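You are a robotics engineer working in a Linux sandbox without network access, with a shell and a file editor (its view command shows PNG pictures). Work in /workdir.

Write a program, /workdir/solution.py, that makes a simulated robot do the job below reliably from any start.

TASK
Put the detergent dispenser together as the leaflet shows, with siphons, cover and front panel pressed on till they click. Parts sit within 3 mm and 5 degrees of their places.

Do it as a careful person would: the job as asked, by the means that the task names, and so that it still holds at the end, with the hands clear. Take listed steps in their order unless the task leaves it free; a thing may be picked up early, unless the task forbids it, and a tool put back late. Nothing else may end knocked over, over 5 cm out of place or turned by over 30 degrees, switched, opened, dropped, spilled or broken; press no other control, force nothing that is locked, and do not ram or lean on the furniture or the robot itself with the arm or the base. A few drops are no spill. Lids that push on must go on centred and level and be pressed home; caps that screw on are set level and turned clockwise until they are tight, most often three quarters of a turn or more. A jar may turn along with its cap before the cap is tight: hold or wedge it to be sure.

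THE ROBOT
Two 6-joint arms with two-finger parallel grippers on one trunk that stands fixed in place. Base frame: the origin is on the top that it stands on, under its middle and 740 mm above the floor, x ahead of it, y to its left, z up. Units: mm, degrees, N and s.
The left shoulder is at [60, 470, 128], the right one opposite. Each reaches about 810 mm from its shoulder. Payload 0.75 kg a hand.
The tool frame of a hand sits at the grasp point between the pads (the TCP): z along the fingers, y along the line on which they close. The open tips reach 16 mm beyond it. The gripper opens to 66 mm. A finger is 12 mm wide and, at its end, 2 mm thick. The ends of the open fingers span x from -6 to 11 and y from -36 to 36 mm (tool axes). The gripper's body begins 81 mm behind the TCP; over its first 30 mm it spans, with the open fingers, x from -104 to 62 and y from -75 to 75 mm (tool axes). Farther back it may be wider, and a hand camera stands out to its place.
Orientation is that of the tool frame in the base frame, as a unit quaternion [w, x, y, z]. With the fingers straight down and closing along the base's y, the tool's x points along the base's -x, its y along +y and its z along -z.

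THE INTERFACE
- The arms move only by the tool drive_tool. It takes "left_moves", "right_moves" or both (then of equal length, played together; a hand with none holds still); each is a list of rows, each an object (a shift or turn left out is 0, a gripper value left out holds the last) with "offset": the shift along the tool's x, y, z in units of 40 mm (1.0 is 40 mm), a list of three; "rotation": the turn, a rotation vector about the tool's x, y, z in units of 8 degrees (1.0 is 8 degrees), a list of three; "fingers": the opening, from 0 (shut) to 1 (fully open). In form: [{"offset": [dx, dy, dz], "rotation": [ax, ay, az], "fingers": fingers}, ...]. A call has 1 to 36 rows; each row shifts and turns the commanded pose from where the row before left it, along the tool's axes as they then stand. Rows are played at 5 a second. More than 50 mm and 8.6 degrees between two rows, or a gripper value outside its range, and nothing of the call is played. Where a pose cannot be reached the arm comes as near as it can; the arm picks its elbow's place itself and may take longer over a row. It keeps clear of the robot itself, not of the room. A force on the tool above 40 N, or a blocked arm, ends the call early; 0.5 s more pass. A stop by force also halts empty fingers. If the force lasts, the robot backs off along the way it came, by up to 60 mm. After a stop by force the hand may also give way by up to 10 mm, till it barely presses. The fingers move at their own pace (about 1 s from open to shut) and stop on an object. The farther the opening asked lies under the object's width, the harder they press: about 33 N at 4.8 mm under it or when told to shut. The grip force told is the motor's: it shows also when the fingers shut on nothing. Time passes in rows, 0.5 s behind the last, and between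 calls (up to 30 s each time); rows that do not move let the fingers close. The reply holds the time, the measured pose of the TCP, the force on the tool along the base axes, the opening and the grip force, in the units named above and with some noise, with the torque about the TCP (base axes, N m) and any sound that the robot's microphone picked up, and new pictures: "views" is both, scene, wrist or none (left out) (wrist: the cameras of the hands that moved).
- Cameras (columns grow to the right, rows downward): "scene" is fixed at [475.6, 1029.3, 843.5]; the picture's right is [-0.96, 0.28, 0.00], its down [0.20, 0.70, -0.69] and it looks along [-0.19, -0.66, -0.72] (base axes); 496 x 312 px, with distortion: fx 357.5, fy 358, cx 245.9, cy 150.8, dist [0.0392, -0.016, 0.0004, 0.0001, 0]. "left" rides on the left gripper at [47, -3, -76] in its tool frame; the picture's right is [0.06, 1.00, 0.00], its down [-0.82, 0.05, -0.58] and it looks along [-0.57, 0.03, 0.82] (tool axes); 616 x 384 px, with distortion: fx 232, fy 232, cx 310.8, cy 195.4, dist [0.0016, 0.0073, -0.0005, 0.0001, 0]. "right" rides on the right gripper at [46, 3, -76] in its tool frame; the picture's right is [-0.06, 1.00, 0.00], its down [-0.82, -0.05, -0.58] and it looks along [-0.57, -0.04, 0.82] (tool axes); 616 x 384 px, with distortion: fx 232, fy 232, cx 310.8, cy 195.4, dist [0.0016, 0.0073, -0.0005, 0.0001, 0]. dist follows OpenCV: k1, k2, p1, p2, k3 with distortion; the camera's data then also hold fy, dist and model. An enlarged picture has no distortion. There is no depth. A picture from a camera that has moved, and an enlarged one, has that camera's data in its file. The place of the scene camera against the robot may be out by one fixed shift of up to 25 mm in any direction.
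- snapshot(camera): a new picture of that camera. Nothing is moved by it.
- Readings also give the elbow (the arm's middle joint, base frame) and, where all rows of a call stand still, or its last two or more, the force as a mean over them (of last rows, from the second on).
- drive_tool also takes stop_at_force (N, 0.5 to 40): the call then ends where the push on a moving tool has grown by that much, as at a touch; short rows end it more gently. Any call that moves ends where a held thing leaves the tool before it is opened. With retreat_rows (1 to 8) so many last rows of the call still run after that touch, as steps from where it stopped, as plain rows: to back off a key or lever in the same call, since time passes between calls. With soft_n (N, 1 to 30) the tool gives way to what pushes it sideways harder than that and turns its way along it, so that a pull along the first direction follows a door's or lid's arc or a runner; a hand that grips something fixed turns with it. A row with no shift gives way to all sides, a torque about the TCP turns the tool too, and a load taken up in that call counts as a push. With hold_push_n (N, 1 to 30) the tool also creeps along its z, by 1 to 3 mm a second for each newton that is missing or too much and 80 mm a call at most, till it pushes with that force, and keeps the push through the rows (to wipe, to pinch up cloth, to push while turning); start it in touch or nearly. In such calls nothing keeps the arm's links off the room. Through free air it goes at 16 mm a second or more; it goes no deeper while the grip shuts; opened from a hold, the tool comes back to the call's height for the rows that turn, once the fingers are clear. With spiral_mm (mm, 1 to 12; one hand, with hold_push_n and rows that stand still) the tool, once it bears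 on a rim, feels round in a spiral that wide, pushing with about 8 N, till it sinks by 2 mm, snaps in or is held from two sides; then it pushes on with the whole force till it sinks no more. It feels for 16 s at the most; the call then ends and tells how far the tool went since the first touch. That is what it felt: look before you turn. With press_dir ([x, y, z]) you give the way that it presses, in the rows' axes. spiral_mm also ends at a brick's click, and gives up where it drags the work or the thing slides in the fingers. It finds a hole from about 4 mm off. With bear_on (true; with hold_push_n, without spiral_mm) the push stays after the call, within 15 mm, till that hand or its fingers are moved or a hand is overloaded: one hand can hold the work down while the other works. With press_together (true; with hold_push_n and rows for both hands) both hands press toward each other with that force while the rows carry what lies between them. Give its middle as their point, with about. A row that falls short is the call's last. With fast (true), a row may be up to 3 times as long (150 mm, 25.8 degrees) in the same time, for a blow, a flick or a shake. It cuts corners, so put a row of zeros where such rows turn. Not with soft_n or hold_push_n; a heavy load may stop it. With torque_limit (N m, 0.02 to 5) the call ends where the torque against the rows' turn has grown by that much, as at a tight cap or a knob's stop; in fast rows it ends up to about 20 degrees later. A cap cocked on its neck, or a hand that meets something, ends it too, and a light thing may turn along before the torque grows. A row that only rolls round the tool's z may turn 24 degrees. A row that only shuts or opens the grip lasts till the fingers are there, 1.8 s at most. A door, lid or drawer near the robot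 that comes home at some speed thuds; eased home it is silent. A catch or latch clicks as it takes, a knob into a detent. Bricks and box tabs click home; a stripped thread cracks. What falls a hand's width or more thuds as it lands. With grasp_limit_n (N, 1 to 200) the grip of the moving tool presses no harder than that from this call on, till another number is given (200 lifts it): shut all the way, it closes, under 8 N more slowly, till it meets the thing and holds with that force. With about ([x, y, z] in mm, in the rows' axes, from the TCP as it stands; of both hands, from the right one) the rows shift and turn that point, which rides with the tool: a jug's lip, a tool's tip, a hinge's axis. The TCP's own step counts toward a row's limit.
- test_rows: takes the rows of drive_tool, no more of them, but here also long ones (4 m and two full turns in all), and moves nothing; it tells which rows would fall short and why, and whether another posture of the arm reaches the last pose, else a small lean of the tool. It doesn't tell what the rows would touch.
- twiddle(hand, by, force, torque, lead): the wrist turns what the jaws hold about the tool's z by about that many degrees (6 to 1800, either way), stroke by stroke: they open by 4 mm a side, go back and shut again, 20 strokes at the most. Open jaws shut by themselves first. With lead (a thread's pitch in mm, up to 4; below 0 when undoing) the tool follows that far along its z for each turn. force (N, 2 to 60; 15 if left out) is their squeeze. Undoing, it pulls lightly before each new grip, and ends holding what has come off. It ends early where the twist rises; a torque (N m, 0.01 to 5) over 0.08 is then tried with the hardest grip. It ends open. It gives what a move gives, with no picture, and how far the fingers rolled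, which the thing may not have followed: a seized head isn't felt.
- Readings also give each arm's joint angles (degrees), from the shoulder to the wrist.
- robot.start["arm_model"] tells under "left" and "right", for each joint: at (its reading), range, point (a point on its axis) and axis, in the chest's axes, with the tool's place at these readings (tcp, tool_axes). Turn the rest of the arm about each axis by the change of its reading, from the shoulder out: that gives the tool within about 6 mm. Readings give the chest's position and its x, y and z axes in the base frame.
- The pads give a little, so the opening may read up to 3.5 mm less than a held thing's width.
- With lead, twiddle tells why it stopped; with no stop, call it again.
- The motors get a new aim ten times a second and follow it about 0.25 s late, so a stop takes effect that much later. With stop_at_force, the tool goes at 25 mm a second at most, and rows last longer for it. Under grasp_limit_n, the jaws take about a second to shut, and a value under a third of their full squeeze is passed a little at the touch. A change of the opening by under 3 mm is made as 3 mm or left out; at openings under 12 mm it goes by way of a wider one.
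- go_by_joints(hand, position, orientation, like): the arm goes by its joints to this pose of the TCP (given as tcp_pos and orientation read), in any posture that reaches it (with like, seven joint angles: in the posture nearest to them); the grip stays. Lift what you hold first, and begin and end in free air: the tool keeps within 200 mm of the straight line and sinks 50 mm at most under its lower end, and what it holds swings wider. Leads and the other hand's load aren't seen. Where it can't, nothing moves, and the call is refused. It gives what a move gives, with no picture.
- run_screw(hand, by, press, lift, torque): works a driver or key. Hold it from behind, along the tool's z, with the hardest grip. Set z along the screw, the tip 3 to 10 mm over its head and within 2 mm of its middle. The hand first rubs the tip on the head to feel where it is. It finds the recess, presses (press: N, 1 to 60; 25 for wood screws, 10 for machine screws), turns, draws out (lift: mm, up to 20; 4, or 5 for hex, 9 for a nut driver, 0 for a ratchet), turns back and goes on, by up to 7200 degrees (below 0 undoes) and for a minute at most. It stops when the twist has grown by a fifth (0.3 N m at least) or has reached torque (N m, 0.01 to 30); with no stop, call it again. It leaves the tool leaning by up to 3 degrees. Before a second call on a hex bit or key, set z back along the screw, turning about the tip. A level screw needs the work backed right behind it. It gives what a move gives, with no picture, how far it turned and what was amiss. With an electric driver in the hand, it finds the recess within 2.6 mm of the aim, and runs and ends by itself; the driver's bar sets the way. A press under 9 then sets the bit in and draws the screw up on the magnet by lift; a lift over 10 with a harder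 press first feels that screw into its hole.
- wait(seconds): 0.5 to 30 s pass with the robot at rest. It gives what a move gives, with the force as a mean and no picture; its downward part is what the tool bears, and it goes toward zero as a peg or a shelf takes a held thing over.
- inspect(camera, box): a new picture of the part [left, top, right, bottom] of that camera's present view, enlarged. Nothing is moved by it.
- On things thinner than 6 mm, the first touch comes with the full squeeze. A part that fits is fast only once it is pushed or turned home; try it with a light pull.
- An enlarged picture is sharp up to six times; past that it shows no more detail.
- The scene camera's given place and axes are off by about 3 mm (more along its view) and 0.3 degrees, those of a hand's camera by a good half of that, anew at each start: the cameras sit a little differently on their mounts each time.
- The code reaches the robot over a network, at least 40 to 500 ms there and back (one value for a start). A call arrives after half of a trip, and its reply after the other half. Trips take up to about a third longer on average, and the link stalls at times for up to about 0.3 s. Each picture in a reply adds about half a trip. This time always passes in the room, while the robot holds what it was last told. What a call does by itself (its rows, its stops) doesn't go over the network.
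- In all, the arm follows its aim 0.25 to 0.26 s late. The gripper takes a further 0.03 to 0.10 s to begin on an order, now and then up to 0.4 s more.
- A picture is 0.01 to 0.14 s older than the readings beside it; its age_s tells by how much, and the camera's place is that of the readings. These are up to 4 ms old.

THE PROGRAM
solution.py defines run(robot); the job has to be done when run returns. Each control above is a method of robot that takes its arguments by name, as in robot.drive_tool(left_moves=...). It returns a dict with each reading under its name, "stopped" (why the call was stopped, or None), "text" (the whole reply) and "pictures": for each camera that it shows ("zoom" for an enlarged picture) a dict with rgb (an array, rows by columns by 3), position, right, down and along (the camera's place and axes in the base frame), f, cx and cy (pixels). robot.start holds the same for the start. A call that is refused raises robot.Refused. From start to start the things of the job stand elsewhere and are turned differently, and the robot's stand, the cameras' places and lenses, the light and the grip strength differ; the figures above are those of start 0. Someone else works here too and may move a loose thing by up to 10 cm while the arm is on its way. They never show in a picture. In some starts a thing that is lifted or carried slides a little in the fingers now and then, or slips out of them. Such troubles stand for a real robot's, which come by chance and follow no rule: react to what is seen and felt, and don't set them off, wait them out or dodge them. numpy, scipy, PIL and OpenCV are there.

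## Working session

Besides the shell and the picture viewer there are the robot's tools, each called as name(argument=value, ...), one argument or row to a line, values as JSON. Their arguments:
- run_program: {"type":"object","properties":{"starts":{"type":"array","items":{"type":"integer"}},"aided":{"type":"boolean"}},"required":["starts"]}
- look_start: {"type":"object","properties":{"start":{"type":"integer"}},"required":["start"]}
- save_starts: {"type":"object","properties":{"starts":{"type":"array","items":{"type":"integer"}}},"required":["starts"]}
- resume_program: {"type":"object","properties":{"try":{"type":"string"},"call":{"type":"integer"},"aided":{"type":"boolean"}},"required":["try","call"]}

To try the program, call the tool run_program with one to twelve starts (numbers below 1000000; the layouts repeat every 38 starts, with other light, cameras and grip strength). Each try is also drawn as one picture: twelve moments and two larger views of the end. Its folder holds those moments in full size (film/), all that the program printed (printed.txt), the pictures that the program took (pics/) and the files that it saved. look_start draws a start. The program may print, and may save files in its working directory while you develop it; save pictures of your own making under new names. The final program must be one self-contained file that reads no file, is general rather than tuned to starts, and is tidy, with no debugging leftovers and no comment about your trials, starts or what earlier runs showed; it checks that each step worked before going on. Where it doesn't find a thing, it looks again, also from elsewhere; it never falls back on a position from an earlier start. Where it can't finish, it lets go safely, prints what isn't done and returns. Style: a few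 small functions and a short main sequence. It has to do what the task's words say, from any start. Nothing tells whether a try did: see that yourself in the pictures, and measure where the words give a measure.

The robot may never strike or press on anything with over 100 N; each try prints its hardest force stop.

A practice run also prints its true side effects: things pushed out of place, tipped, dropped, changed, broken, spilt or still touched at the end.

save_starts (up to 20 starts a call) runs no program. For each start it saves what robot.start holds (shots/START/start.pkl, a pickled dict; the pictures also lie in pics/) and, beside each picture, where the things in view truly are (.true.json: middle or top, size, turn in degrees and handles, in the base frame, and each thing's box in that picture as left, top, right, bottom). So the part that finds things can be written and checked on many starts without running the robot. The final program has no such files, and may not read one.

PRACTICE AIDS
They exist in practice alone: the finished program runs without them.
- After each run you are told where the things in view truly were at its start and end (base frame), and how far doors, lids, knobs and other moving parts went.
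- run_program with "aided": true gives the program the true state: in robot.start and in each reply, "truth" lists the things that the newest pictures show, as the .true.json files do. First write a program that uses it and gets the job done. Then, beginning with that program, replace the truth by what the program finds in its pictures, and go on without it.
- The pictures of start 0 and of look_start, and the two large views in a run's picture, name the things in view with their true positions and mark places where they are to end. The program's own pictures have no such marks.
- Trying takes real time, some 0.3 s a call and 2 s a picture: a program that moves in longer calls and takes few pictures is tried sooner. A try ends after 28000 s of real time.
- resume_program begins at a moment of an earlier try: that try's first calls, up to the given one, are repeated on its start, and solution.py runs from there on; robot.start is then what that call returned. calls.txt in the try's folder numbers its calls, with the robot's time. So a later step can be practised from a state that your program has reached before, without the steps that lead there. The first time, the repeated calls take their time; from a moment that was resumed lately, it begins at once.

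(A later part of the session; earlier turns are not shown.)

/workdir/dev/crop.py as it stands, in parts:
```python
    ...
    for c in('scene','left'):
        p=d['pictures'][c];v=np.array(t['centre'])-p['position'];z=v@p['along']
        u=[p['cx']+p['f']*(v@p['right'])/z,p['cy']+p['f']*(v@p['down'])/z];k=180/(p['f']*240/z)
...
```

View /workdir/dev/m.png

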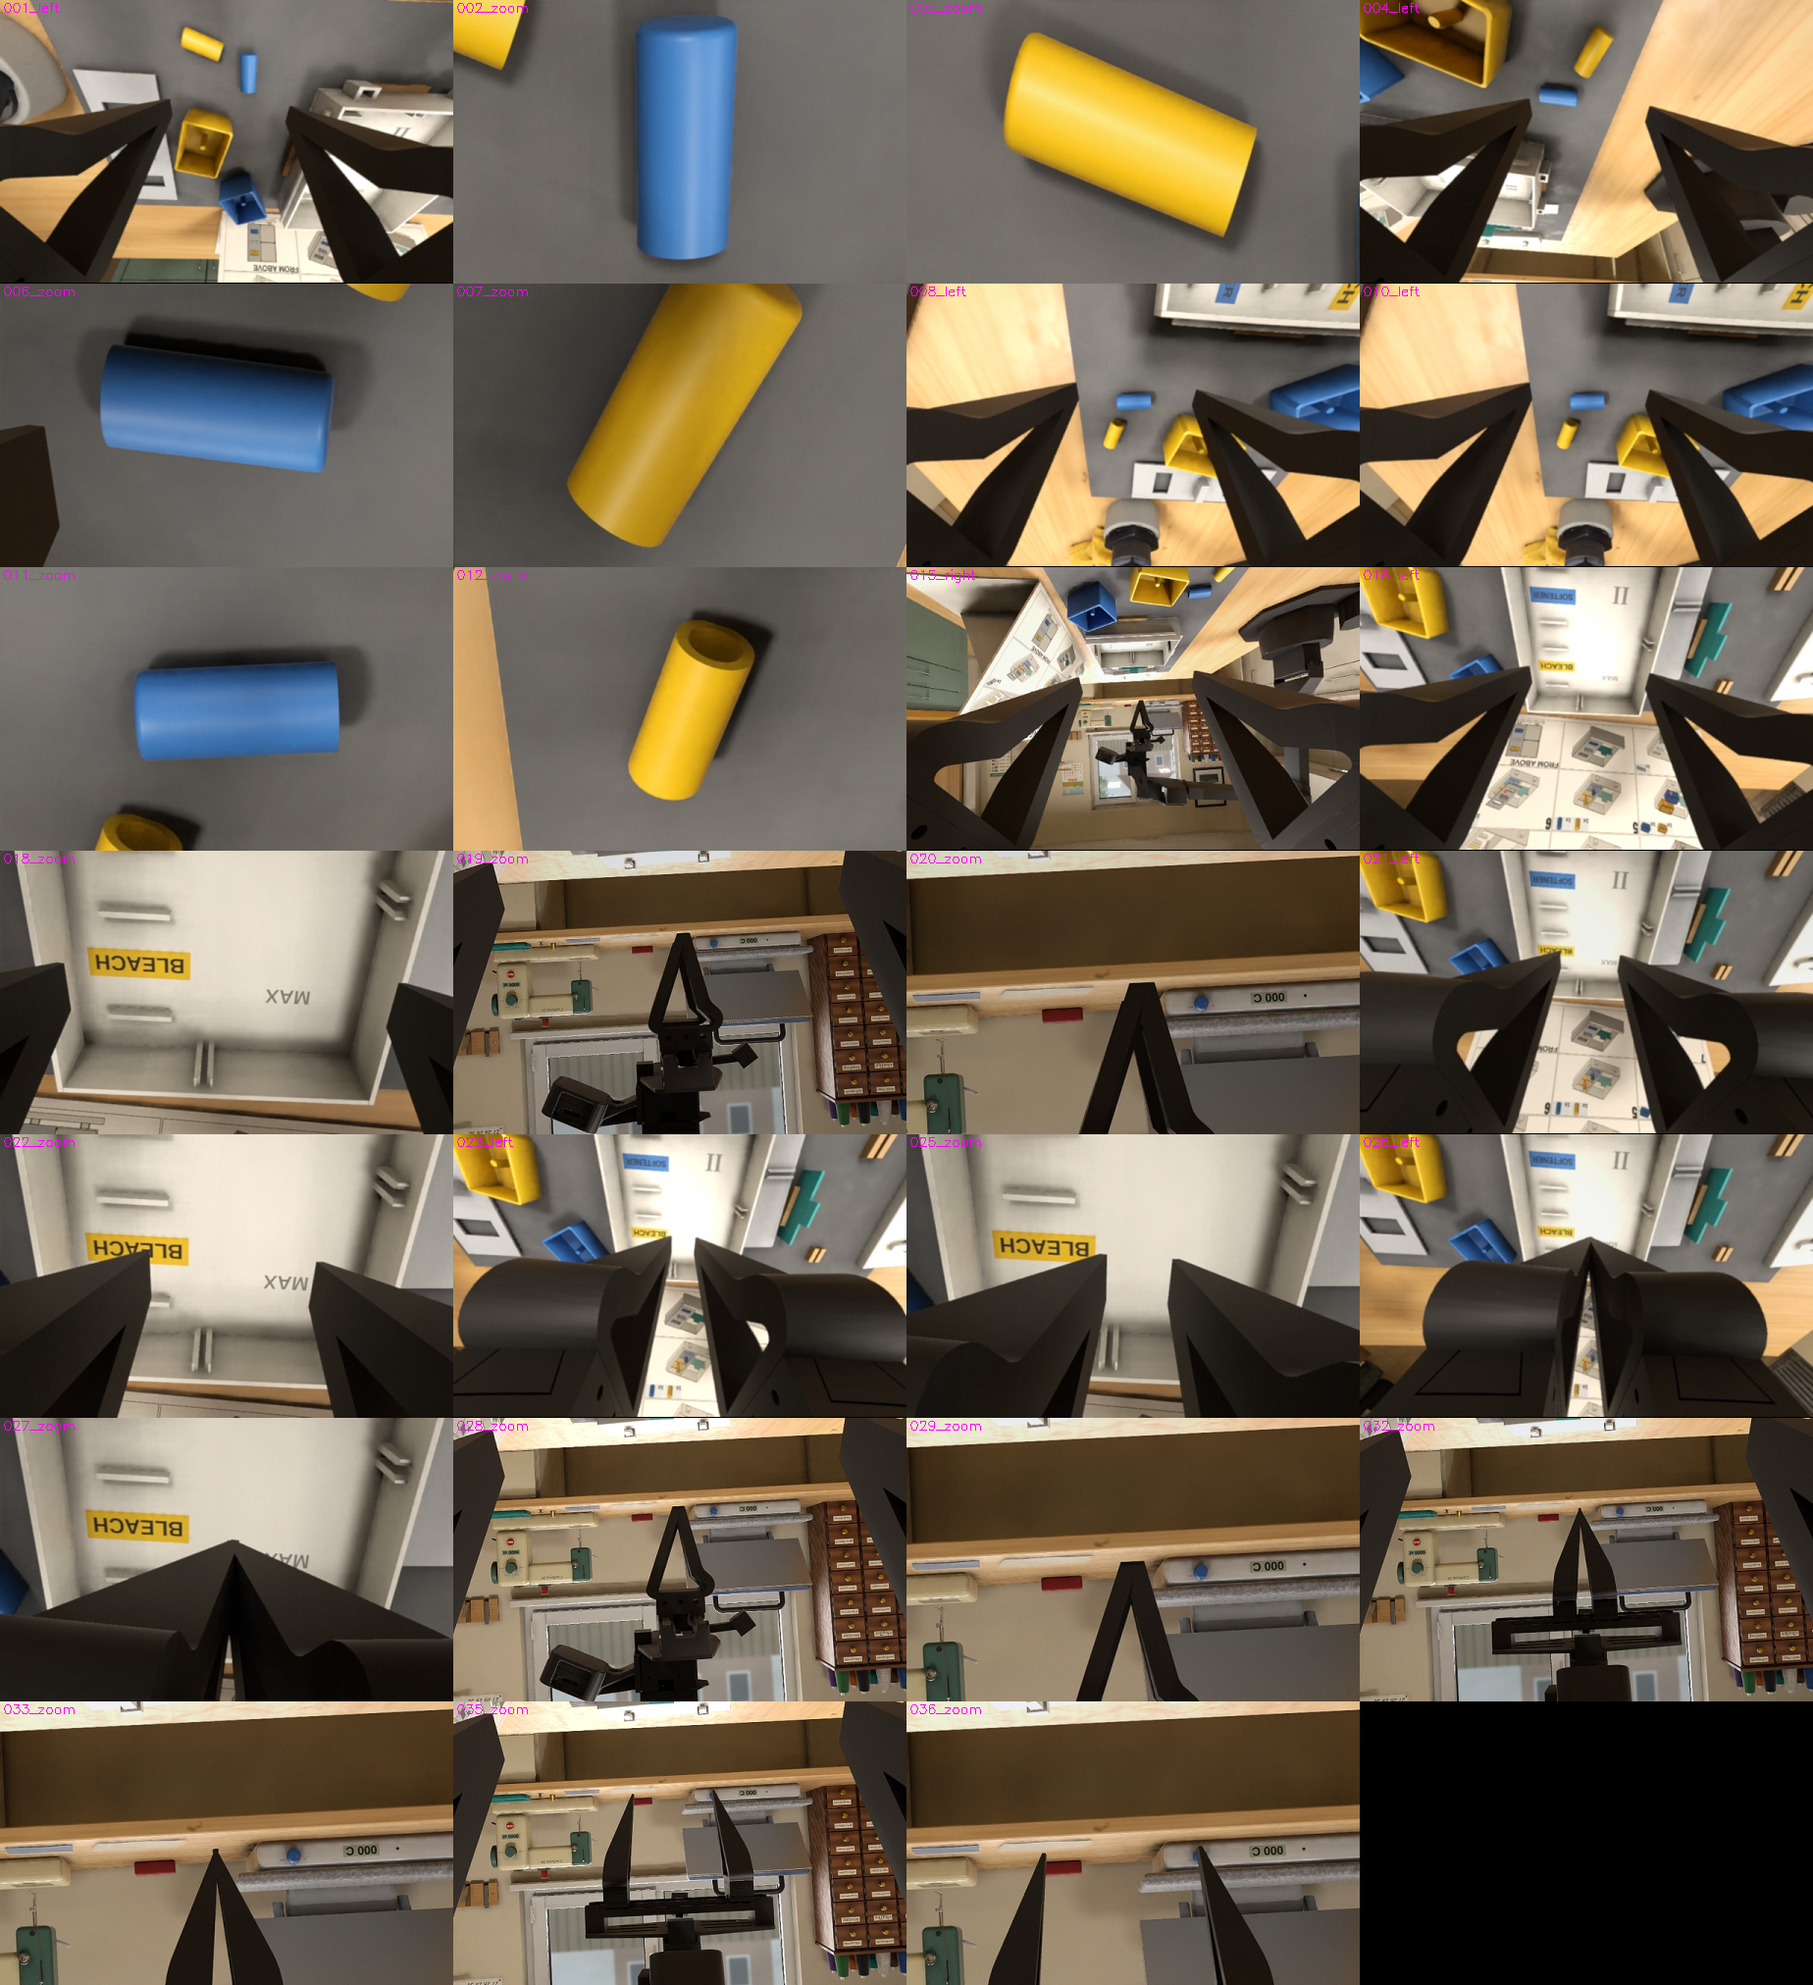

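```bash
cd /workdir; mkdir -p src; cat > src/a_geom.py <<'E'
import itertools

import cv2
import numpy as np
from scipy.spatial.transform import Rotation

inv, norm = np.linalg.inv, np.linalg.norm


# ---------------------------------------------------------------- geometry (mm, degrees)

def turn(axis, degrees):
    """A rigid turn about 'x', 'y', 'z' or a vector."""
    axis = np.eye(3)["xyz".index(axis)] if isinstance(axis, str) else unit(axis)
    return pose((0, 0, 0), Rotation.from_rotvec(axis * degrees, degrees=True).as_matrix())


def pose(position, axes=np.eye(3)):
    T = np.eye(4)
    T[:3, :3], T[:3, 3] = axes, position
    return T


def shift(x, y, z):
    return pose((x, y, z))


def unit(v):
    return np.asarray(v, float) / norm(v, axis=-1, keepdims=True)


def apply(T, points):
    return np.asarray(points, float) @ T[:3, :3].T + T[:3, 3]


def nudged(T, step):
    """T shifted by step[:3] and turned about its own origin by the rotation vector step[3:]."""
    return pose(T[:3, 3] + step[:3], Rotation.from_rotvec(step[3:], degrees=True).as_matrix() @ T[:3, :3])


def between(A, B):
    """The step that nudges A onto B."""
    return np.r_[B[:3, 3] - A[:3, 3], Rotation.from_matrix(B[:3, :3] @ A[:3, :3].T).as_rotvec(degrees=True)]


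def heading(v):
    return np.degrees(np.arctan2(v[1], v[0]))
E
cat > src/c_track.py <<'E'


# ---------------------------------------------------------------- fitting shapes to the edges in pictures

class Shape:
    """A solid made of boxes (x0, x1, y0, y1, z0, z1), with points along the edges that a camera can see.

    marks are further lines as point lists; tube is (radius, z0, z1) of a round body;
    pale says that its upward faces look brighter than what lies beside them."""

    def __init__(self, boxes, marks=(), hidden=(), tube=None, pale=False, trim=0.0):
        self.boxes = np.array(list(boxes) + list(hidden), float).reshape(-1, 3, 2)
        self.tube, self.pale = tube, pale
        rows = [self.creases(box, trim) for box in self.boxes[:len(boxes)]] + [self.line(m) for m in marks]
        rows = np.vstack(rows + [np.zeros((0, 12))])
        self.points, self.tangents, self.faces = rows[:, :3], rows[:, 3:6], rows[:, 6:].reshape(-1, 2, 3)
        self.corners = np.array([c for box in self.boxes for c in itertools.product(*box)])

    def contains(self, points, margin=0.0):
        p = points[:, None]
        return ((p > self.boxes[..., 0] - margin) & (p < self.boxes[..., 1] + margin)).all(2).any(1)

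    def creases(self, box, trim):
        rows = []
        for a, i, j in itertools.product(range(3), (0, 1), (0, 1)):
            b, c = (a + 1) % 3, (a + 2) % 3
            u, v = np.eye(3)[b] * (2 * i - 1), np.eye(3)[c] * (2 * j - 1)
            length = box[a, 1] - box[a, 0] - 2 * trim
            n = int(max(0, np.ceil(length / 1.5)))
            p = np.zeros((n, 3))
            p[:, a], p[:, b], p[:, c] = box[a, 0] + trim + (np.arange(n) + 0.5) * length / max(n, 1), box[b, i], box[c, j]
            free = ~np.any([self.contains(p + 0.1 * d) for d in (u + v, u - v, v - u)], axis=0)
            rows.append(np.c_[p, np.tile(np.r_[np.eye(3)[a], u, v], (n, 1))][free])
        return np.vstack(rows)

    @staticmethod
    def line(points):
        rows = []
        for a, b in zip(np.array(points[:-1], float), np.array(points[1:], float)):
            n = int(np.ceil(norm(b - a) / 1.5))
            rows += [np.r_[a + (b - a) * (k + 0.5) / n, unit(b - a), np.zeros(6)] for k in range(n)]
        return np.array(rows)

    def hides(self, eye, points):
        """Which of the points lie behind this solid as seen from eye (both in its own frame)."""
        ray = (points - eye).astype(np.float32)
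        scale = 1 / np.where(np.abs(ray) < 1e-6, np.float32(1e-6), ray)
        near, far = np.float32(0), (1 - 0.05 / norm(ray, axis=1))[:, None]
        for k in range(3):
            a, b = (scale[:, k, None] * np.float32(self.boxes[:, k, s] + d - eye[k]) for s, d in ((0, 0.02), (1, -0.02)))
            near, far = np.maximum(near, np.minimum(a, b)), np.minimum(far, np.maximum(a, b))
        return (near < far).any(1)

    def outline(self, eye):
        """Points, tangents and face normals of the edges that face eye."""
        if self.tube is None:
            keep = ~self.hides(eye, self.points)
            return self.points[keep], self.tangents[keep], self.faces[keep]
        r, z0, z1 = self.tube
        graze = np.arccos(min(1, r / max(r, np.hypot(eye[0], eye[1]))))
        toward = np.arctan2(eye[1], eye[0])
        rows = [self.line([(r * np.cos(a), r * np.sin(a), z) for z in (z0 + 1, z1 - 2)]) for a in (toward - graze, toward + graze)]
        ring = np.linspace(-np.pi, np.pi, 48, endpoint=False)
        for z, radius, face_seen in ((z0, r, eye[2] < z0), (z1 - 0.45, r - 0.45, eye[2] > z1)):
            a = toward + ring[(np.abs(ring) > graze) == face_seen]
            rows.append(np.c_[radius * np.cos(a), radius * np.sin(a), z + 0 * a, -np.sin(a), np.cos(a), np.zeros((len(a), 7))])
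        rows = np.vstack(rows)
        return rows[:, :3], rows[:, 3:6], rows[:, 6:].reshape(-1, 2, 3)


class View:
    """One picture, free of distortion, with the pose of its camera (z along the view)."""

    def __init__(self, picture, camera, blind=()):
        rgb = picture["rgb"]
        self.f, self.centre, self.camera = picture["f"], np.array([picture["cx"], picture["cy"]]), camera
        if picture.get("dist") is not None:
            K = np.array([[self.f, 0, self.centre[0]], [0, picture.get("fy", self.f), self.centre[1]], [0, 0, 1]])
            rgb = cv2.undistort(rgb, K, np.array(picture["dist"], float), None, np.diag([1, self.f / K[1, 1], 1]) @ K)
            self.centre[1] *= self.f / K[1, 1]
        self.rgb = rgb
        r, g, b = cv2.split(cv2.GaussianBlur(rgb.astype(np.float32), (0, 0), 0.6))
        grey = (r + g + b) / 3
        self.planes = cv2.merge([20 * np.sqrt(grey + 8), 70 * (r - b) / (grey + 25), 70 * (g - (r + b) / 2) / (grey + 25)])
        self.free = np.zeros(rgb.shape[:2], np.uint8)
        self.free[3:-3, 3:-3] = 1
        for hull in blind:
            outline = cv2.convexHull(np.round(self.pixels(hull)).astype(np.int32))
            cv2.fillConvexPoly(self.free, outline, 0)
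            cv2.polylines(self.free, [outline], True, 0, 5)

    def pixels(self, p):
        return self.centre + self.f * p[..., :2] / np.maximum(p[..., 2:], 1)

    def project(self, points):
        return self.pixels(apply(inv(self.camera), points))

    def shows(self, px):
        h, w = self.free.shape
        return self.free[np.clip(px[..., 1], 0, h - 1).astype(int), np.clip(px[..., 0], 0, w - 1).astype(int)] > 0

    def read(self, image, px):
        px = px.astype(np.float32)
        return cv2.remap(image, px[..., 0], px[..., 1], cv2.INTER_LINEAR, borderMode=cv2.BORDER_REPLICATE)

    def visible_edges(self, shape, T, others, limit):
        """World points and tangents of a shape's edges in this view, and toward which side they brighten."""
        eye = self.camera[:3, 3]
        p, t, faces = shape.outline(apply(inv(T), eye))
        p, t, faces = apply(T, p), t @ T[:3, :3].T, faces @ T[:3, :3].T
        px = self.project(p)
        length = norm(self.project(p + 1.5 * t) - px, axis=1)
        keep = self.shows(px) & ((p - eye) @ self.camera[:3, 2] > 20) & (length > 0.3 * self.f / norm(p - eye, axis=1))
        keep &= (np.arange(len(p)) * 0.618034) % 1 < min(1, limit / max(1, keep.sum())) * np.minimum(1, length / 2)
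        for other, place in others:
            keep[keep] = ~other.hides(apply(inv(place), eye), apply(inv(place), p[keep]))
        p, t, faces = p[keep], t[keep], faces[keep]
        lit = shape.pale & (faces[..., 2] > 0.85) & (np.einsum("nkc,nc->nk", faces, eye - p) > 0)
        return p, t, -(lit[..., None] * faces[:, ::-1]).sum(1)

    def measure(self, p, t, bright, reach):
        """The strongest steps in the picture across each edge point: normals, offsets (pixels) and strengths."""
        px = self.project(p)
        along = unit(self.project(p + 0.1 * t) - px)
        normal = along[:, ::-1] * [1, -1]
        line = px[:, None] + np.arange(-reach - 2, reach + 3)[:, None] * normal[:, None]
        taps = [self.read(self.planes, line + k * along[:, None]) for k in (-2, 0, 2)]
        slope = np.gradient(sum(taps) / 3, axis=1)
        power = norm(slope, axis=2)
        a, b, c = power[:, :-2], power[:, 1:-1], power[:, 2:]
        offset = np.arange(-reach - 1, reach + 2) + 0.5 * (a - c) / np.minimum(a - 2 * b + c, -1e-6)
        skew = norm(taps[2] - taps[0], axis=2)[:, 1:-1] / 4
        strength = (b >= a) * (b > c) * b ** 2 / (b ** 2 + 9 * skew ** 2 + 12) * (0.75 + 0.25 * b / (b + 12))
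        side = np.sign(((self.project(p + 0.1 * bright) - px) * normal).sum(1))
        strength *= np.where(side[:, None] * slope[:, 1:-1, 0] < -0.3 * b, 0.3, 1) * self.shows(line[:, 1:-1])
        best = np.argsort(-strength, axis=1)[:, :3 if reach < 6 else 7]
        return normal, np.take_along_axis(offset, best, 1), np.take_along_axis(strength, best, 1)

    def sensitivity(self, p, normal, pivot):
        """Pixels that each point moves along its normal per mm and per degree about the pivot."""
        c = apply(inv(self.camera), p)
        g = np.c_[normal, -(normal * c[:, :2]).sum(1) / c[:, 2]] * self.f / c[:, 2:] @ self.camera[:3, :3].T
        return np.c_[g, np.radians(np.cross(p - pivot, g))]


def best_step(J, offset, strength, spread, bias, starts):
    """The step that brings most edge points onto steps in the pictures, from several random beginnings."""
    prior = inv(spread @ spread.T)
    step = np.random.default_rng(0).normal(size=(starts, 6)) @ spread.T * np.linspace(0, 1.2, starts)[:, None] ** 0.5
    wide = np.sqrt(((J @ spread) ** 2).sum(1))[:, None, None] * (0.3 if starts > 1 else 0)
    JJ = (J[:, :, None] * J[:, None]).reshape(-1, 36)
    for share in (1, 1, 0.7, 0.5, 0.35, 0.25, 0.15, 0.1, 0, 0, 0):
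        sigma = np.maximum(1.0, wide * share)
        miss = offset[:, None] - (J @ step.T)[..., None]
        like = strength[:, None] * np.exp(-0.5 * (miss / sigma) ** 2)
        total = like.sum(2) + 0.15
        weight, pull = (x.sum(2) / total / (2 + sigma[..., 0] ** 2) for x in (like, like * miss))
        H = (weight.T @ JJ).reshape(-1, 6, 6) + prior
        score = like.max(2).sum(0) - 1.5 * ((step + bias) @ prior * (step + bias)).sum(1)
        step = step + np.linalg.solve(H, (pull.T @ J - (step + bias) @ prior)[..., None])[..., 0]
    k = np.argmax(score)
    return step[k], like[:, k].max(1), inv(H[k])


class Fit:
    """Moves a group of shapes, as one body, onto the edges in the views.

    spread is how far the body may be off (6 numbers or a 6 x 6 factor). The result is its pose, the share of
    its visible edges that were found (match), how many points were seen, and the remaining doubt."""

    def __init__(self, views, group, guess, spread, others=(), starts=40):
        spread = np.diag(spread) if np.ndim(spread) == 1 else spread
        self.pose, self.match, self.seen, self.covariance = guess, 0.0, 0, spread @ spread.T
        for search, limit in ((1, 350), (0.3, 350), (0, 700), (0, 700)):
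            J, offset, strength = self.collect(views, group, others, spread * search, limit)
            if len(J) < 12:
                break
            step, like, self.covariance = best_step(J, offset, strength, spread, between(guess, self.pose),
                                                    int(1 + starts * search))
            self.pose, self.match, self.seen = nudged(self.pose, step), float(like.mean()), len(like)
        self.doubt = np.sqrt(np.diag(self.covariance))

    def collect(self, views, group, others, spread, limit):
        placed = [(shape, self.pose @ T) for shape, T in group]
        rows = [(np.zeros((0, 6)), np.zeros((0, 7)), np.zeros((0, 7)))]
        for view, (k, (shape, T)) in itertools.product(views, enumerate(placed)):
            p, t, bright = view.visible_edges(shape, T, placed[:k] + placed[k + 1:] + list(others), limit)
            if len(p):
                sway = max(norm(view.sensitivity(p, np.tile(n, (len(p), 1)), self.pose[:3, 3]) @ spread, axis=1).mean()
                           for n in np.eye(2))
                normal, *found = view.measure(p, t, bright, int(min(3 + 2.5 * sway, 120)))
                rows.append((view.sensitivity(p, normal, self.pose[:3, 3]),
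                             *(np.pad(x, ((0, 0), (0, 7 - x.shape[1]))) for x in found)))
        return (np.vstack(x) for x in zip(*rows))
E
cat > dev/load.py <<'E'
import sys,pickle,glob,json,time
exec(''.join(open(f).read() for f in sorted(glob.glob('/workdir/src/[a-y]_*.py'))))
np.set_printoptions(precision=2,suppress=True,linewidth=170)
def cam_of(pic): 
    R=np.c_[pic['right'],pic['down'],pic['along']];u,_,v=np.linalg.svd(R);return pose(pic['position'],u@v)
def overlay(view,placed,k=1,col=(0,255,0)):
    im=cv2.resize(view.rgb[...,::-1],None,fx=k,fy=k,interpolation=cv2.INTER_CUBIC).copy()
    fr=cv2.resize(view.free,None,fx=k,fy=k,interpolation=cv2.INTER_NEAREST)
    im[(fr==0)]=(im[fr==0]*0.7+np.array([60,0,30])).astype(np.uint8)
    for i,(s,T) in enumerate(placed):
        p,t,b=view.visible_edges(s,T,placed[:i]+placed[i+1:],5000)
        for u in (view.project(p)+0.5)*k-0.5:
            x,y=int(round(u[0])),int(round(u[1]))
            if 0<=y<im.shape[0] and 0<=x<im.shape[1]: im[y,x]=[(0,0,255),(255,0,255),(0,200,0),(255,120,0)][i%4]
    return im
def montage(ims,c,f='/workdir/dev/m.png'):
    h=max(i.shape[0] for i in ims); w=max(i.shape[1] for i in ims)
    ims=[cv2.copyMakeBorder(i,0,h-i.shape[0],0,w-i.shape[1],0) for i in ims]
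    while len(ims)%c: ims.append(ims[0]*0)
    cv2.imwrite(f,np.vstack([np.hstack(ims[i:i+c]) for i in range(0,len(ims),c)]))
E
cat > dev/t1.py <<'E'
from load import *
from scipy.optimize import least_squares
# rectify from 4 hand-picked rim corners
L=pickle.load(open('../runs/008_start1/log.pkl','rb'))
pic=L[2]['pictures']['zoom']
W=pose([343,237,0],turn('z',-135)[:3,:3])@shift(0,25,0)
v=View(pic,inv(W)@cam_of(pic))
def tubboxes(a=85,b=100,t=3,z=63,zb=11): return [(-a,-a+t,-b,b,zb,z),(a-t,a,-b,b,zb,z),(-a,a,-b,-b+t,zb,z),(-a,a,b-t,b,zb,z),(-a,a,-b,b,zb,zb+3)]
tub=Shape(tubboxes(),pale=True)
t=time.time()
f=Fit([v],[(tub,np.eye(4))],np.eye(4),[15,15,10,3,3,3]);print(time.time()-t,between(np.eye(4),f.pose),f.match,f.seen,f.doubt)
v.camera=inv(f.pose)@v.camera
ims=[overlay(v,[(tub,np.eye(4))],2)]
def rect(v,z,x0,x1,y0,y1,k):
    X,Y=np.meshgrid(np.arange(x0,x1,1/k),np.arange(y1,y0,-1/k));im=v.read(v.rgb[...,::-1].copy(),v.project(np.dstack([X,Y,X*0+z])))
    for x in range(x0,x1,10): cv2.line(im,((x-x0)*k,0),((x-x0)*k,8),(0,0,255));cv2.putText(im,str(x),((x-x0)*k,20),0,0.35,(0,0,255))
    for y in range(y0,y1,10): cv2.line(im,(0,(y1-y)*k),(8,(y1-y)*k),(0,0,255));cv2.putText(im,str(y),(10,(y1-y)*k),0,0.35,(0,0,255))
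    return im
montage([ims[0][:,200:1000],rect(v,14,-100,100,-110,110,4)],2)
E
cd dev; python3 t1.py
```

```text
0.06192660331726074 [16.91  0.33  2.9   0.15 -2.48 -0.36] 0.6653917942721226 664 [0.27 0.11 0.24 0.11 0.32 0.06]
```

View /workdir/dev/m.png

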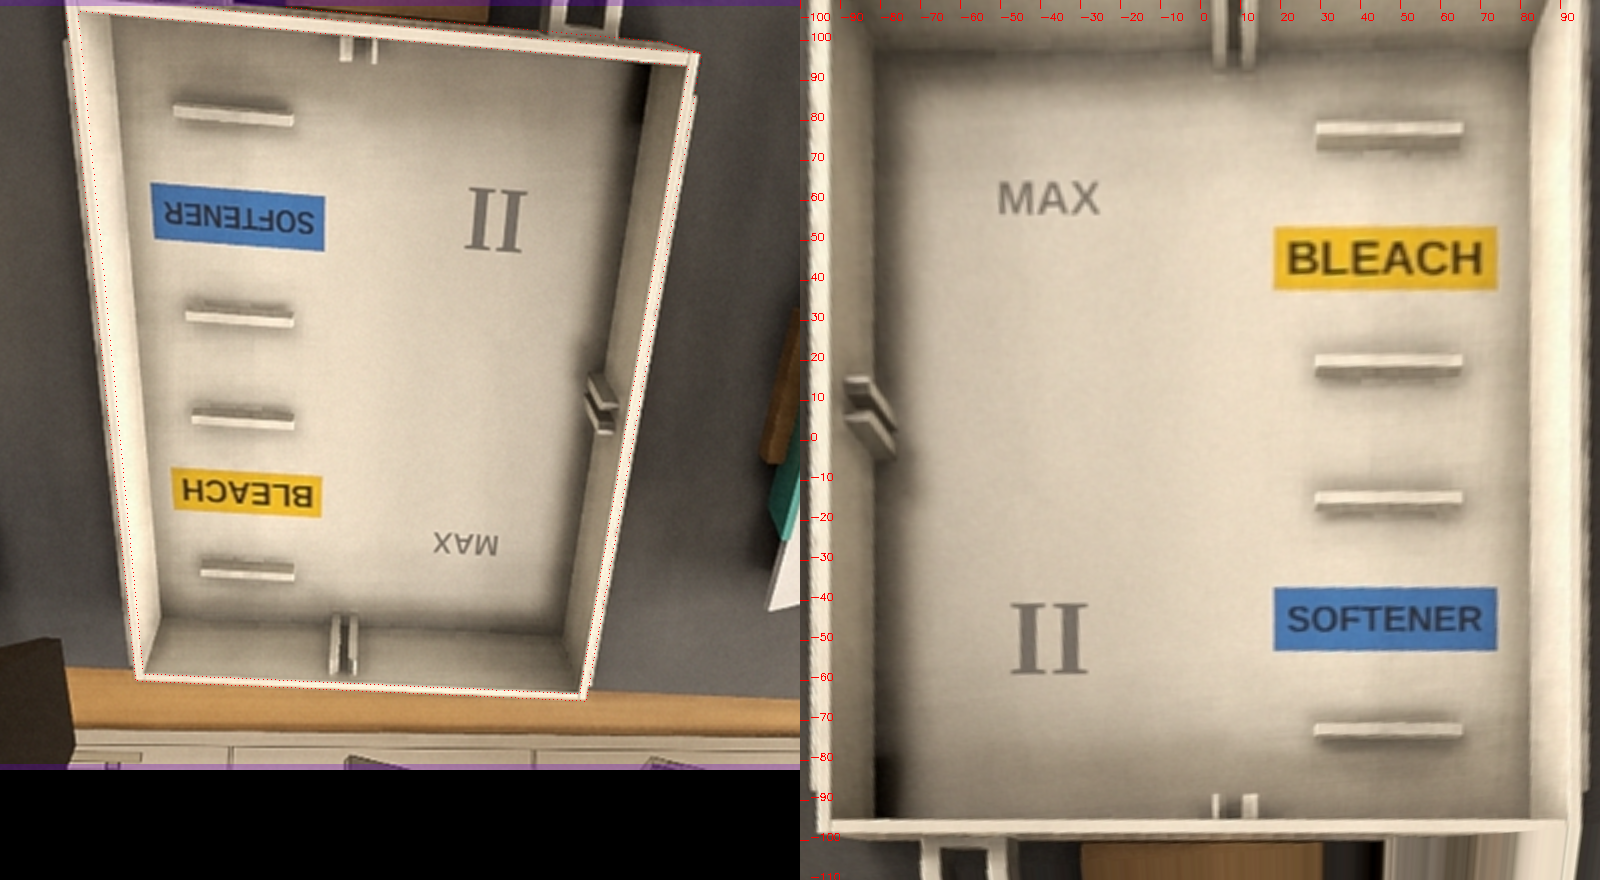

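```bash
cd /workdir/dev; cat > mdl.py <<'E'
from load import *
W=pose([343,237,0],turn('z',-135)[:3,:3])@shift(0,25,0)
def both(box,axis):
    m=list(box);m[2*axis],m[2*axis+1]=-box[2*axis+1],-box[2*axis];return [tuple(box),tuple(m)]
def frame(x0,x1,y0,y1,z): return [(x0,y0,z),(x1,y0,z),(x1,y1,z),(x0,y1,z),(x0,y0,z)]
D=dict(a=85,b=100,t=3,z=63,zf=14,zb=11.3,rx1=89,ry0=-90,ry1=100,rz0=49,rz1=53,gx=8,gi=2,go=5,gd=6,gz=52,by=0,
 fx0=28,fx1=64,fy=45,fi=26.6,fo=29.6,fz=22,lx0=18,lx1=74,lw=8,sx=55,so=10,si=6,sy=-113,sy1=-109,sy0=-101,sz0=20,sz1=45,
 bx=350,by0=-175,by1=125,bt=11.3,cl=30,c0=.5,c1=8.5,cz=23,hx=-155,hy=-5,hl=25,hi=2,ho=10,dx=-225,dy=65,dl=10,dyc=-5)
def tub(d):
    g=type('G',(),d);B=both((g.a-g.t,g.a,-g.b,g.b,g.zb,g.z),0)+both((-g.a,g.a,g.b-g.t,g.b,g.zb,g.z),1)+[(-g.a,g.a,-g.b,g.b,g.zb,g.zf)]
    B+=both((g.a-1,g.rx1,g.ry0,g.ry1,g.rz0,g.rz1),0)
    for lo,hi in((g.gi,g.go),(-g.go,-g.gi)):
        B+=both((g.gx+lo,g.gx+hi,g.b-g.t-g.gd,g.b-1,g.zf-1,g.gz),1)+[(-g.a+1,-g.a+g.t+g.gd,g.by+lo,g.by+hi,g.zf-1,g.gz)]
    for lo,hi in((g.fi,g.fo),(-g.fo,-g.fi)): B+=both((g.fx0,g.fx1,g.fy+lo,g.fy+hi,g.zf-1,g.fz),1)
    for b in((g.sx-g.so,g.sx-g.si,g.sy,-g.b+1),(g.sx+g.si,g.sx+g.so,g.sy,-g.b+1),(g.sx-g.so,g.sx+g.so,g.sy,g.sy1),(g.sx-g.so,g.sx+g.so,g.sy0,-g.b+1)): B+=both(b+(g.sz0,g.sz1),0)
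    return Shape(B,[frame(g.lx0,g.lx1,s*g.fy-g.lw,s*g.fy+g.lw,g.zf+.1) for s in(1,-1)],pale=True)
def board(d):
    g=type('G',(),d);B=[(-g.bx,g.bx,g.by0,g.by1,0,g.bt)]
    B+=both((g.a+g.c0,g.a+g.c1,-g.cl,g.cl,5,g.cz),0)+both((-g.cl,g.cl,g.b+g.c0,g.b+g.c1,5,g.cz),1)
    for lo,hi in((g.hi,g.ho),(-g.ho,-g.hi)):
        B+=[(g.hx+lo,g.hx+hi,g.hy-g.hl,g.hy+g.hl,5,g.cz)]+[(g.dx+lo,g.dx+hi,g.dyc+s*g.dy-g.dl,g.dyc+s*g.dy+g.dl,5,g.cz) for s in(1,-1)]
    return Shape(B)
def fingers(width):
    out=[]
    for s in(1,-1):
        h=width/2
        out.append([(x*k,s*(h+y),z) for k in(1,-1) for x,y,z in((6,0,16),(6,2,16),(25,3,-45),(25,21,-45))])
        out.append([(x*k,s*(h+y),z) for k in(1,-1) for x,y,z in((25,3,-40),(25,21,-40),(28,3,-58),(28,22,-58))])
    return np.array(out,float)
def tcp(r,h):
    q=r[h+'_orientation'];return pose(r[h+'_tcp_pos'],Rotation.from_quat([q[1],q[2],q[3],q[0]]).as_matrix())
def groups(run):
    "list of dict(hand,views,idx,read) for hand-camera pictures taken from one pose"
    L=pickle.load(open(f'/workdir/runs/{run}/log.pkl','rb'));G=[];last=L[0]
    mount={h:inv(tcp(L[0],h))@cam_of(L[0]['pictures'][h]) for h in('left','right')}
    for i,r in enumerate(L):
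        if 'left_tcp_pos' in r: last=r
        for c,pic in r.get('pictures',{}).items():
            if c=='scene' or i==0: continue
            C=cam_of(pic);h=min(('left','right'),key=lambda h:norm(C[:3,3]-last[h+'_tcp_pos']))
            v=View(pic,inv(W)@C,apply(inv(mount[h]),fingers(last[h+'_gripper_width'])));v.idx=i;v.read_cam=v.camera
            if G and G[-1]['hand']==h and G[-1]['last'] is last: G[-1]['views'].append(v)
            else: G.append(dict(hand=h,views=[v],last=last,run=run,mount=mount[h]))
    return G
def locate(views,placed,spread,others=(),starts=60):
    C=views[0].camera
    f=Fit(views,[(s,inv(C)@T) for s,T in placed],C,spread,others,starts)
    for v in views: v.camera=C@inv(f.pose)@v.camera
    return f
E
cat > t2.py <<'E'
from mdl import *
I=np.eye(4);placed=[(tub(D),I),(board(D),I)]
G=[]
for run in['005_start28','006_start28','009_start24','008_start1','008_start2','008_start10','008_start12','008_start27','008_start25','008_start34']:
    for g in groups(run):
        t=time.time()
        f=locate(g['views'][:1],placed,[12,12,10,3,3,3],starts=150)
        for v in g['views'][1:]: v.camera=g['views'][0].camera@inv(g['views'][0].read_cam)@v.read_cam
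        f=locate(g['views'],placed,[2,2,2,.5,.5,.5])
        v=g['views'][0];g['match']=f.match
        print(run,g['hand'][0],[v.idx for v in g['views']],between(v.read_cam,v.camera).round(1),round(f.match,2),f.seen,round(time.time()-t,2))
        G.append(g)
pickle.dump([[v.camera for v in g['views']] for g in G],open('cams.pkl','wb'))
V={v.idx:v for g in G if g['run'][:3]=='006' for v in g['views']}
montage([overlay(V[i],placed) for i in (7,8,10,13,15,18,21,26,38)],3)
E
python3 t2.py
```

```text
005_start28 l [3] [ 2.   3.5  1.5 -0.6 -0.3  0.1] 0.55 582 0.22
005_start28 l [6, 7, 8, 9, 10, 11, 12] [ 1.3 -2.6 -2.7  0.8 -0.1  0.2] 0.7 1599 0.53
005_start28 l [13] [ 0.7  2.2 -0.6 -0.3 -0.4  0.1] 0.58 745 0.26
005_start28 l [14] [ 2.5  2.7 -1.1 -0.5  0.2  0.2] 0.6 712 0.26
006_start28 l [2, 3] [ 0.8  5.7  0.5 -0.9 -0.4 -0.2] 0.61 1475 0.3
006_start28 l [7, 8, 9, 10] [ 1.1  1.4 -0.1 -0.7  0.2  0.3] 0.49 2464 0.54
006_start28 l [12, 13, 14, 15] [ 1.1  4.5  1.  -0.9 -0.2  0.1] 0.55 1742 0.48
006_start28 l [17, 18] [ 0.5  1.7  0.2 -0.8  0.1  0.4] 0.61 1080 0.37
006_start28 l [20, 21] [-0.3  1.3 -1.  -0.5 -0.8 -0. ] 0.64 1372 0.31
006_start28 l [25, 26, 27, 28] [-13.3  -1.7   3.5  -0.1  -0.9   0.1] 0.3 2126 0.36
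006_start28 l [32, 33, 34, 35] [ 0.3  3.6  7.3 -0.3 -1.4  0.4] 0.56 636 0.28
006_start28 l [37, 38] [ 3.7  2.   2.5  0.2 -0.   0.1] 0.56 1471 0.37
006_start28 l [42, 43] [-0.7  0.8  1.5  1.2 -0.3  0.3] 0.4 994 0.31
006_start28 l [47, 48] [ 0.6  0.3 -1.5 -0.1  0.   0. ] 0.59 874 0.29
006_start28 l [52, 53, 54] [ 0.4 -0.2 -1.9 -0.4  0.6  0.3] 0.46 737 0.27
006_start28 l [58, 59] [ 2.2  1.  -2.7 -0.4  0.3 -0.2] 0.59 903 0.28
009_start24 l [1, 2, 3] [-1.1  0.2 -2.6  0.2 -0.1 -0.1] 0.47 756 0.32
009_start24 l [4, 5, 6] [-0.5 -1.2 -1.2 -0.4  0.2  0.2] 0.53 574 0.21
009_start24 l [7] [ 0.8 -0.5 -2.4 -0.6 -0.4  0.1] 0.65 657 0.33
009_start24 l [8, 9, 10] [ 1.  -0.3 -2.3 -0.6 -0.3  0.1] 0.66 702 0.36
009_start24 r [12] [ 9.6  1.1  2.4 -1.8 -3.   0.8] 0.46 353 0.13
009_start24 l [13, 14] [-0.1  1.5 -2.7  0.  -0.  -0. ] 0.59 1423 0.31
009_start24 r [15, 16] [ 0.  0. -0.  0.  0.  0.] 0.0 0 0.01
009_start24 l [17, 18] [-0.   1.4 -3.   0.1  0.  -0. ] 0.59 1441 0.31
009_start24 l [19, 20] [-0.4  1.3 -2.8  0.1 -0.  -0.1] 0.59 1480 0.32
009_start24 l [21, 22] [-0.3  0.8 -3.1  0.2 -0.  -0.1] 0.58 1478 0.33
009_start24 r [23, 24] [-0.  0. -0.  0.  0. -0.] 0.0 0 0.01
009_start24 r [26, 27] [-0.  0.  0. -0.  0.  0.] 0.0 0 0.01
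009_start24 r [29, 30] [ 0.  0. -0.  0.  0.  0.] 0.0 0 0.01
008_start1 l [1, 2] [ 3.6  0.3 -1.2 -0.1  2.6  0.3] 0.55 1471 0.3
008_start1 r [3, 4] [-7.   8.6  0.3  4.   0.4  2. ] 0.51 1262 0.22
008_start1 l [5, 6] [ 4.3  1.7  1.6 -1.6  2.   0.2] 0.4 1738 0.31
008_start1 l [7, 8] [ 5.6 -2.8 -3.7  1.7  2.2  0.4] 0.59 1522 0.27
008_start2 l [1, 2] [ 0.3 -2.3  1.6  0.3 -1.5  2.8] 0.53 1455 0.28
008_start2 r [3, 4] [ 1.4  0.3  5.1 -2.2 -0.5 -0.4] 0.41 1287 0.22
008_start2 l [5, 6] [ 2.3 -2.3  3.4  1.2 -0.7  2.9] 0.5 1718 0.31
008_start2 l [7, 8] [-0.9 -2.1  3.  -0.5 -1.5  2.9] 0.54 1519 0.28
008_start10 l [1, 2] [ 9.2 -4.  -0.9  1.7 -0.4  7.9] 0.52 1457 0.27
008_start10 r [3, 4] [-2.7  6.9  3.   2.2 -0.6  0. ] 0.42 1254 0.21
008_start10 l [5, 6] [ 9.3 -1.   3.7  1.1  0.4  8. ] 0.46 1714 0.31
008_start10 l [7, 8] [12.  -5.8 -0.6  1.5 -1.2  7.9] 0.54 1507 0.28
008_start12 l [1, 2] [-3.9 -3.7  2.6 -0.5 -2.2  0.5] 0.52 1452 0.28
008_start12 r [3, 4] [-0.7  8.   4.5 -0.3 -2.3 -1.5] 0.45 1249 0.22
008_start12 l [5, 6] [-0.2 -2.2  5.2  0.9 -1.8  0.4] 0.47 1683 0.3
008_start12 l [7, 8] [-5.6 -3.1  3.9 -1.6 -1.   0.5] 0.54 1505 0.28
008_start27 l [1, 2] [ 1.8 -5.9 -3.6  2.7  0.4 -1. ] 0.51 1466 0.28
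008_start27 r [3, 4] [ 1.6  4.   0.6 -1.2 -1.5 -3.1] 0.44 1240 0.21
008_start27 l [5, 6] [ 4.6 -3.  -0.5  1.4  2.4 -0.7] 0.41 1741 0.31
008_start27 l [7, 8] [ 4.3 -5.8 -0.9  2.3 -1.2 -0.9] 0.55 1569 0.28
008_start25 l [1, 2] [-4.7 -1.3 -0.1 -1.5 -0.8 -1.1] 0.54 1453 0.28
008_start25 r [3, 4] [-7.5  0.6  3.1  4.   3.   3.4] 0.49 1278 0.23
008_start25 l [5, 6] [ 0.4 -4.1  0.8 -0.2 -0.8 -0.9] 0.49 1701 0.3
008_start25 l [7, 8] [-7.5 -0.8  1.  -1.7  0.3 -0.9] 0.58 1504 0.28
008_start34 l [1, 2] [-4.3  0.3 -0.4 -1.   1.5  0.2] 0.53 1450 0.27
008_start34 r [3, 4] [ -1.5 -10.5   0.2  -2.1   1.8   0.1] 0.47 1280 0.23
008_start34 l [5, 6] [ 3.1  1.4  3.2 -2.   1.2  0.3] 0.49 1728 0.32
008_start34 l [7, 8] [-6.2  0.3  1.9  0.5  1.5  0.5] 0.55 1491 0.29
```

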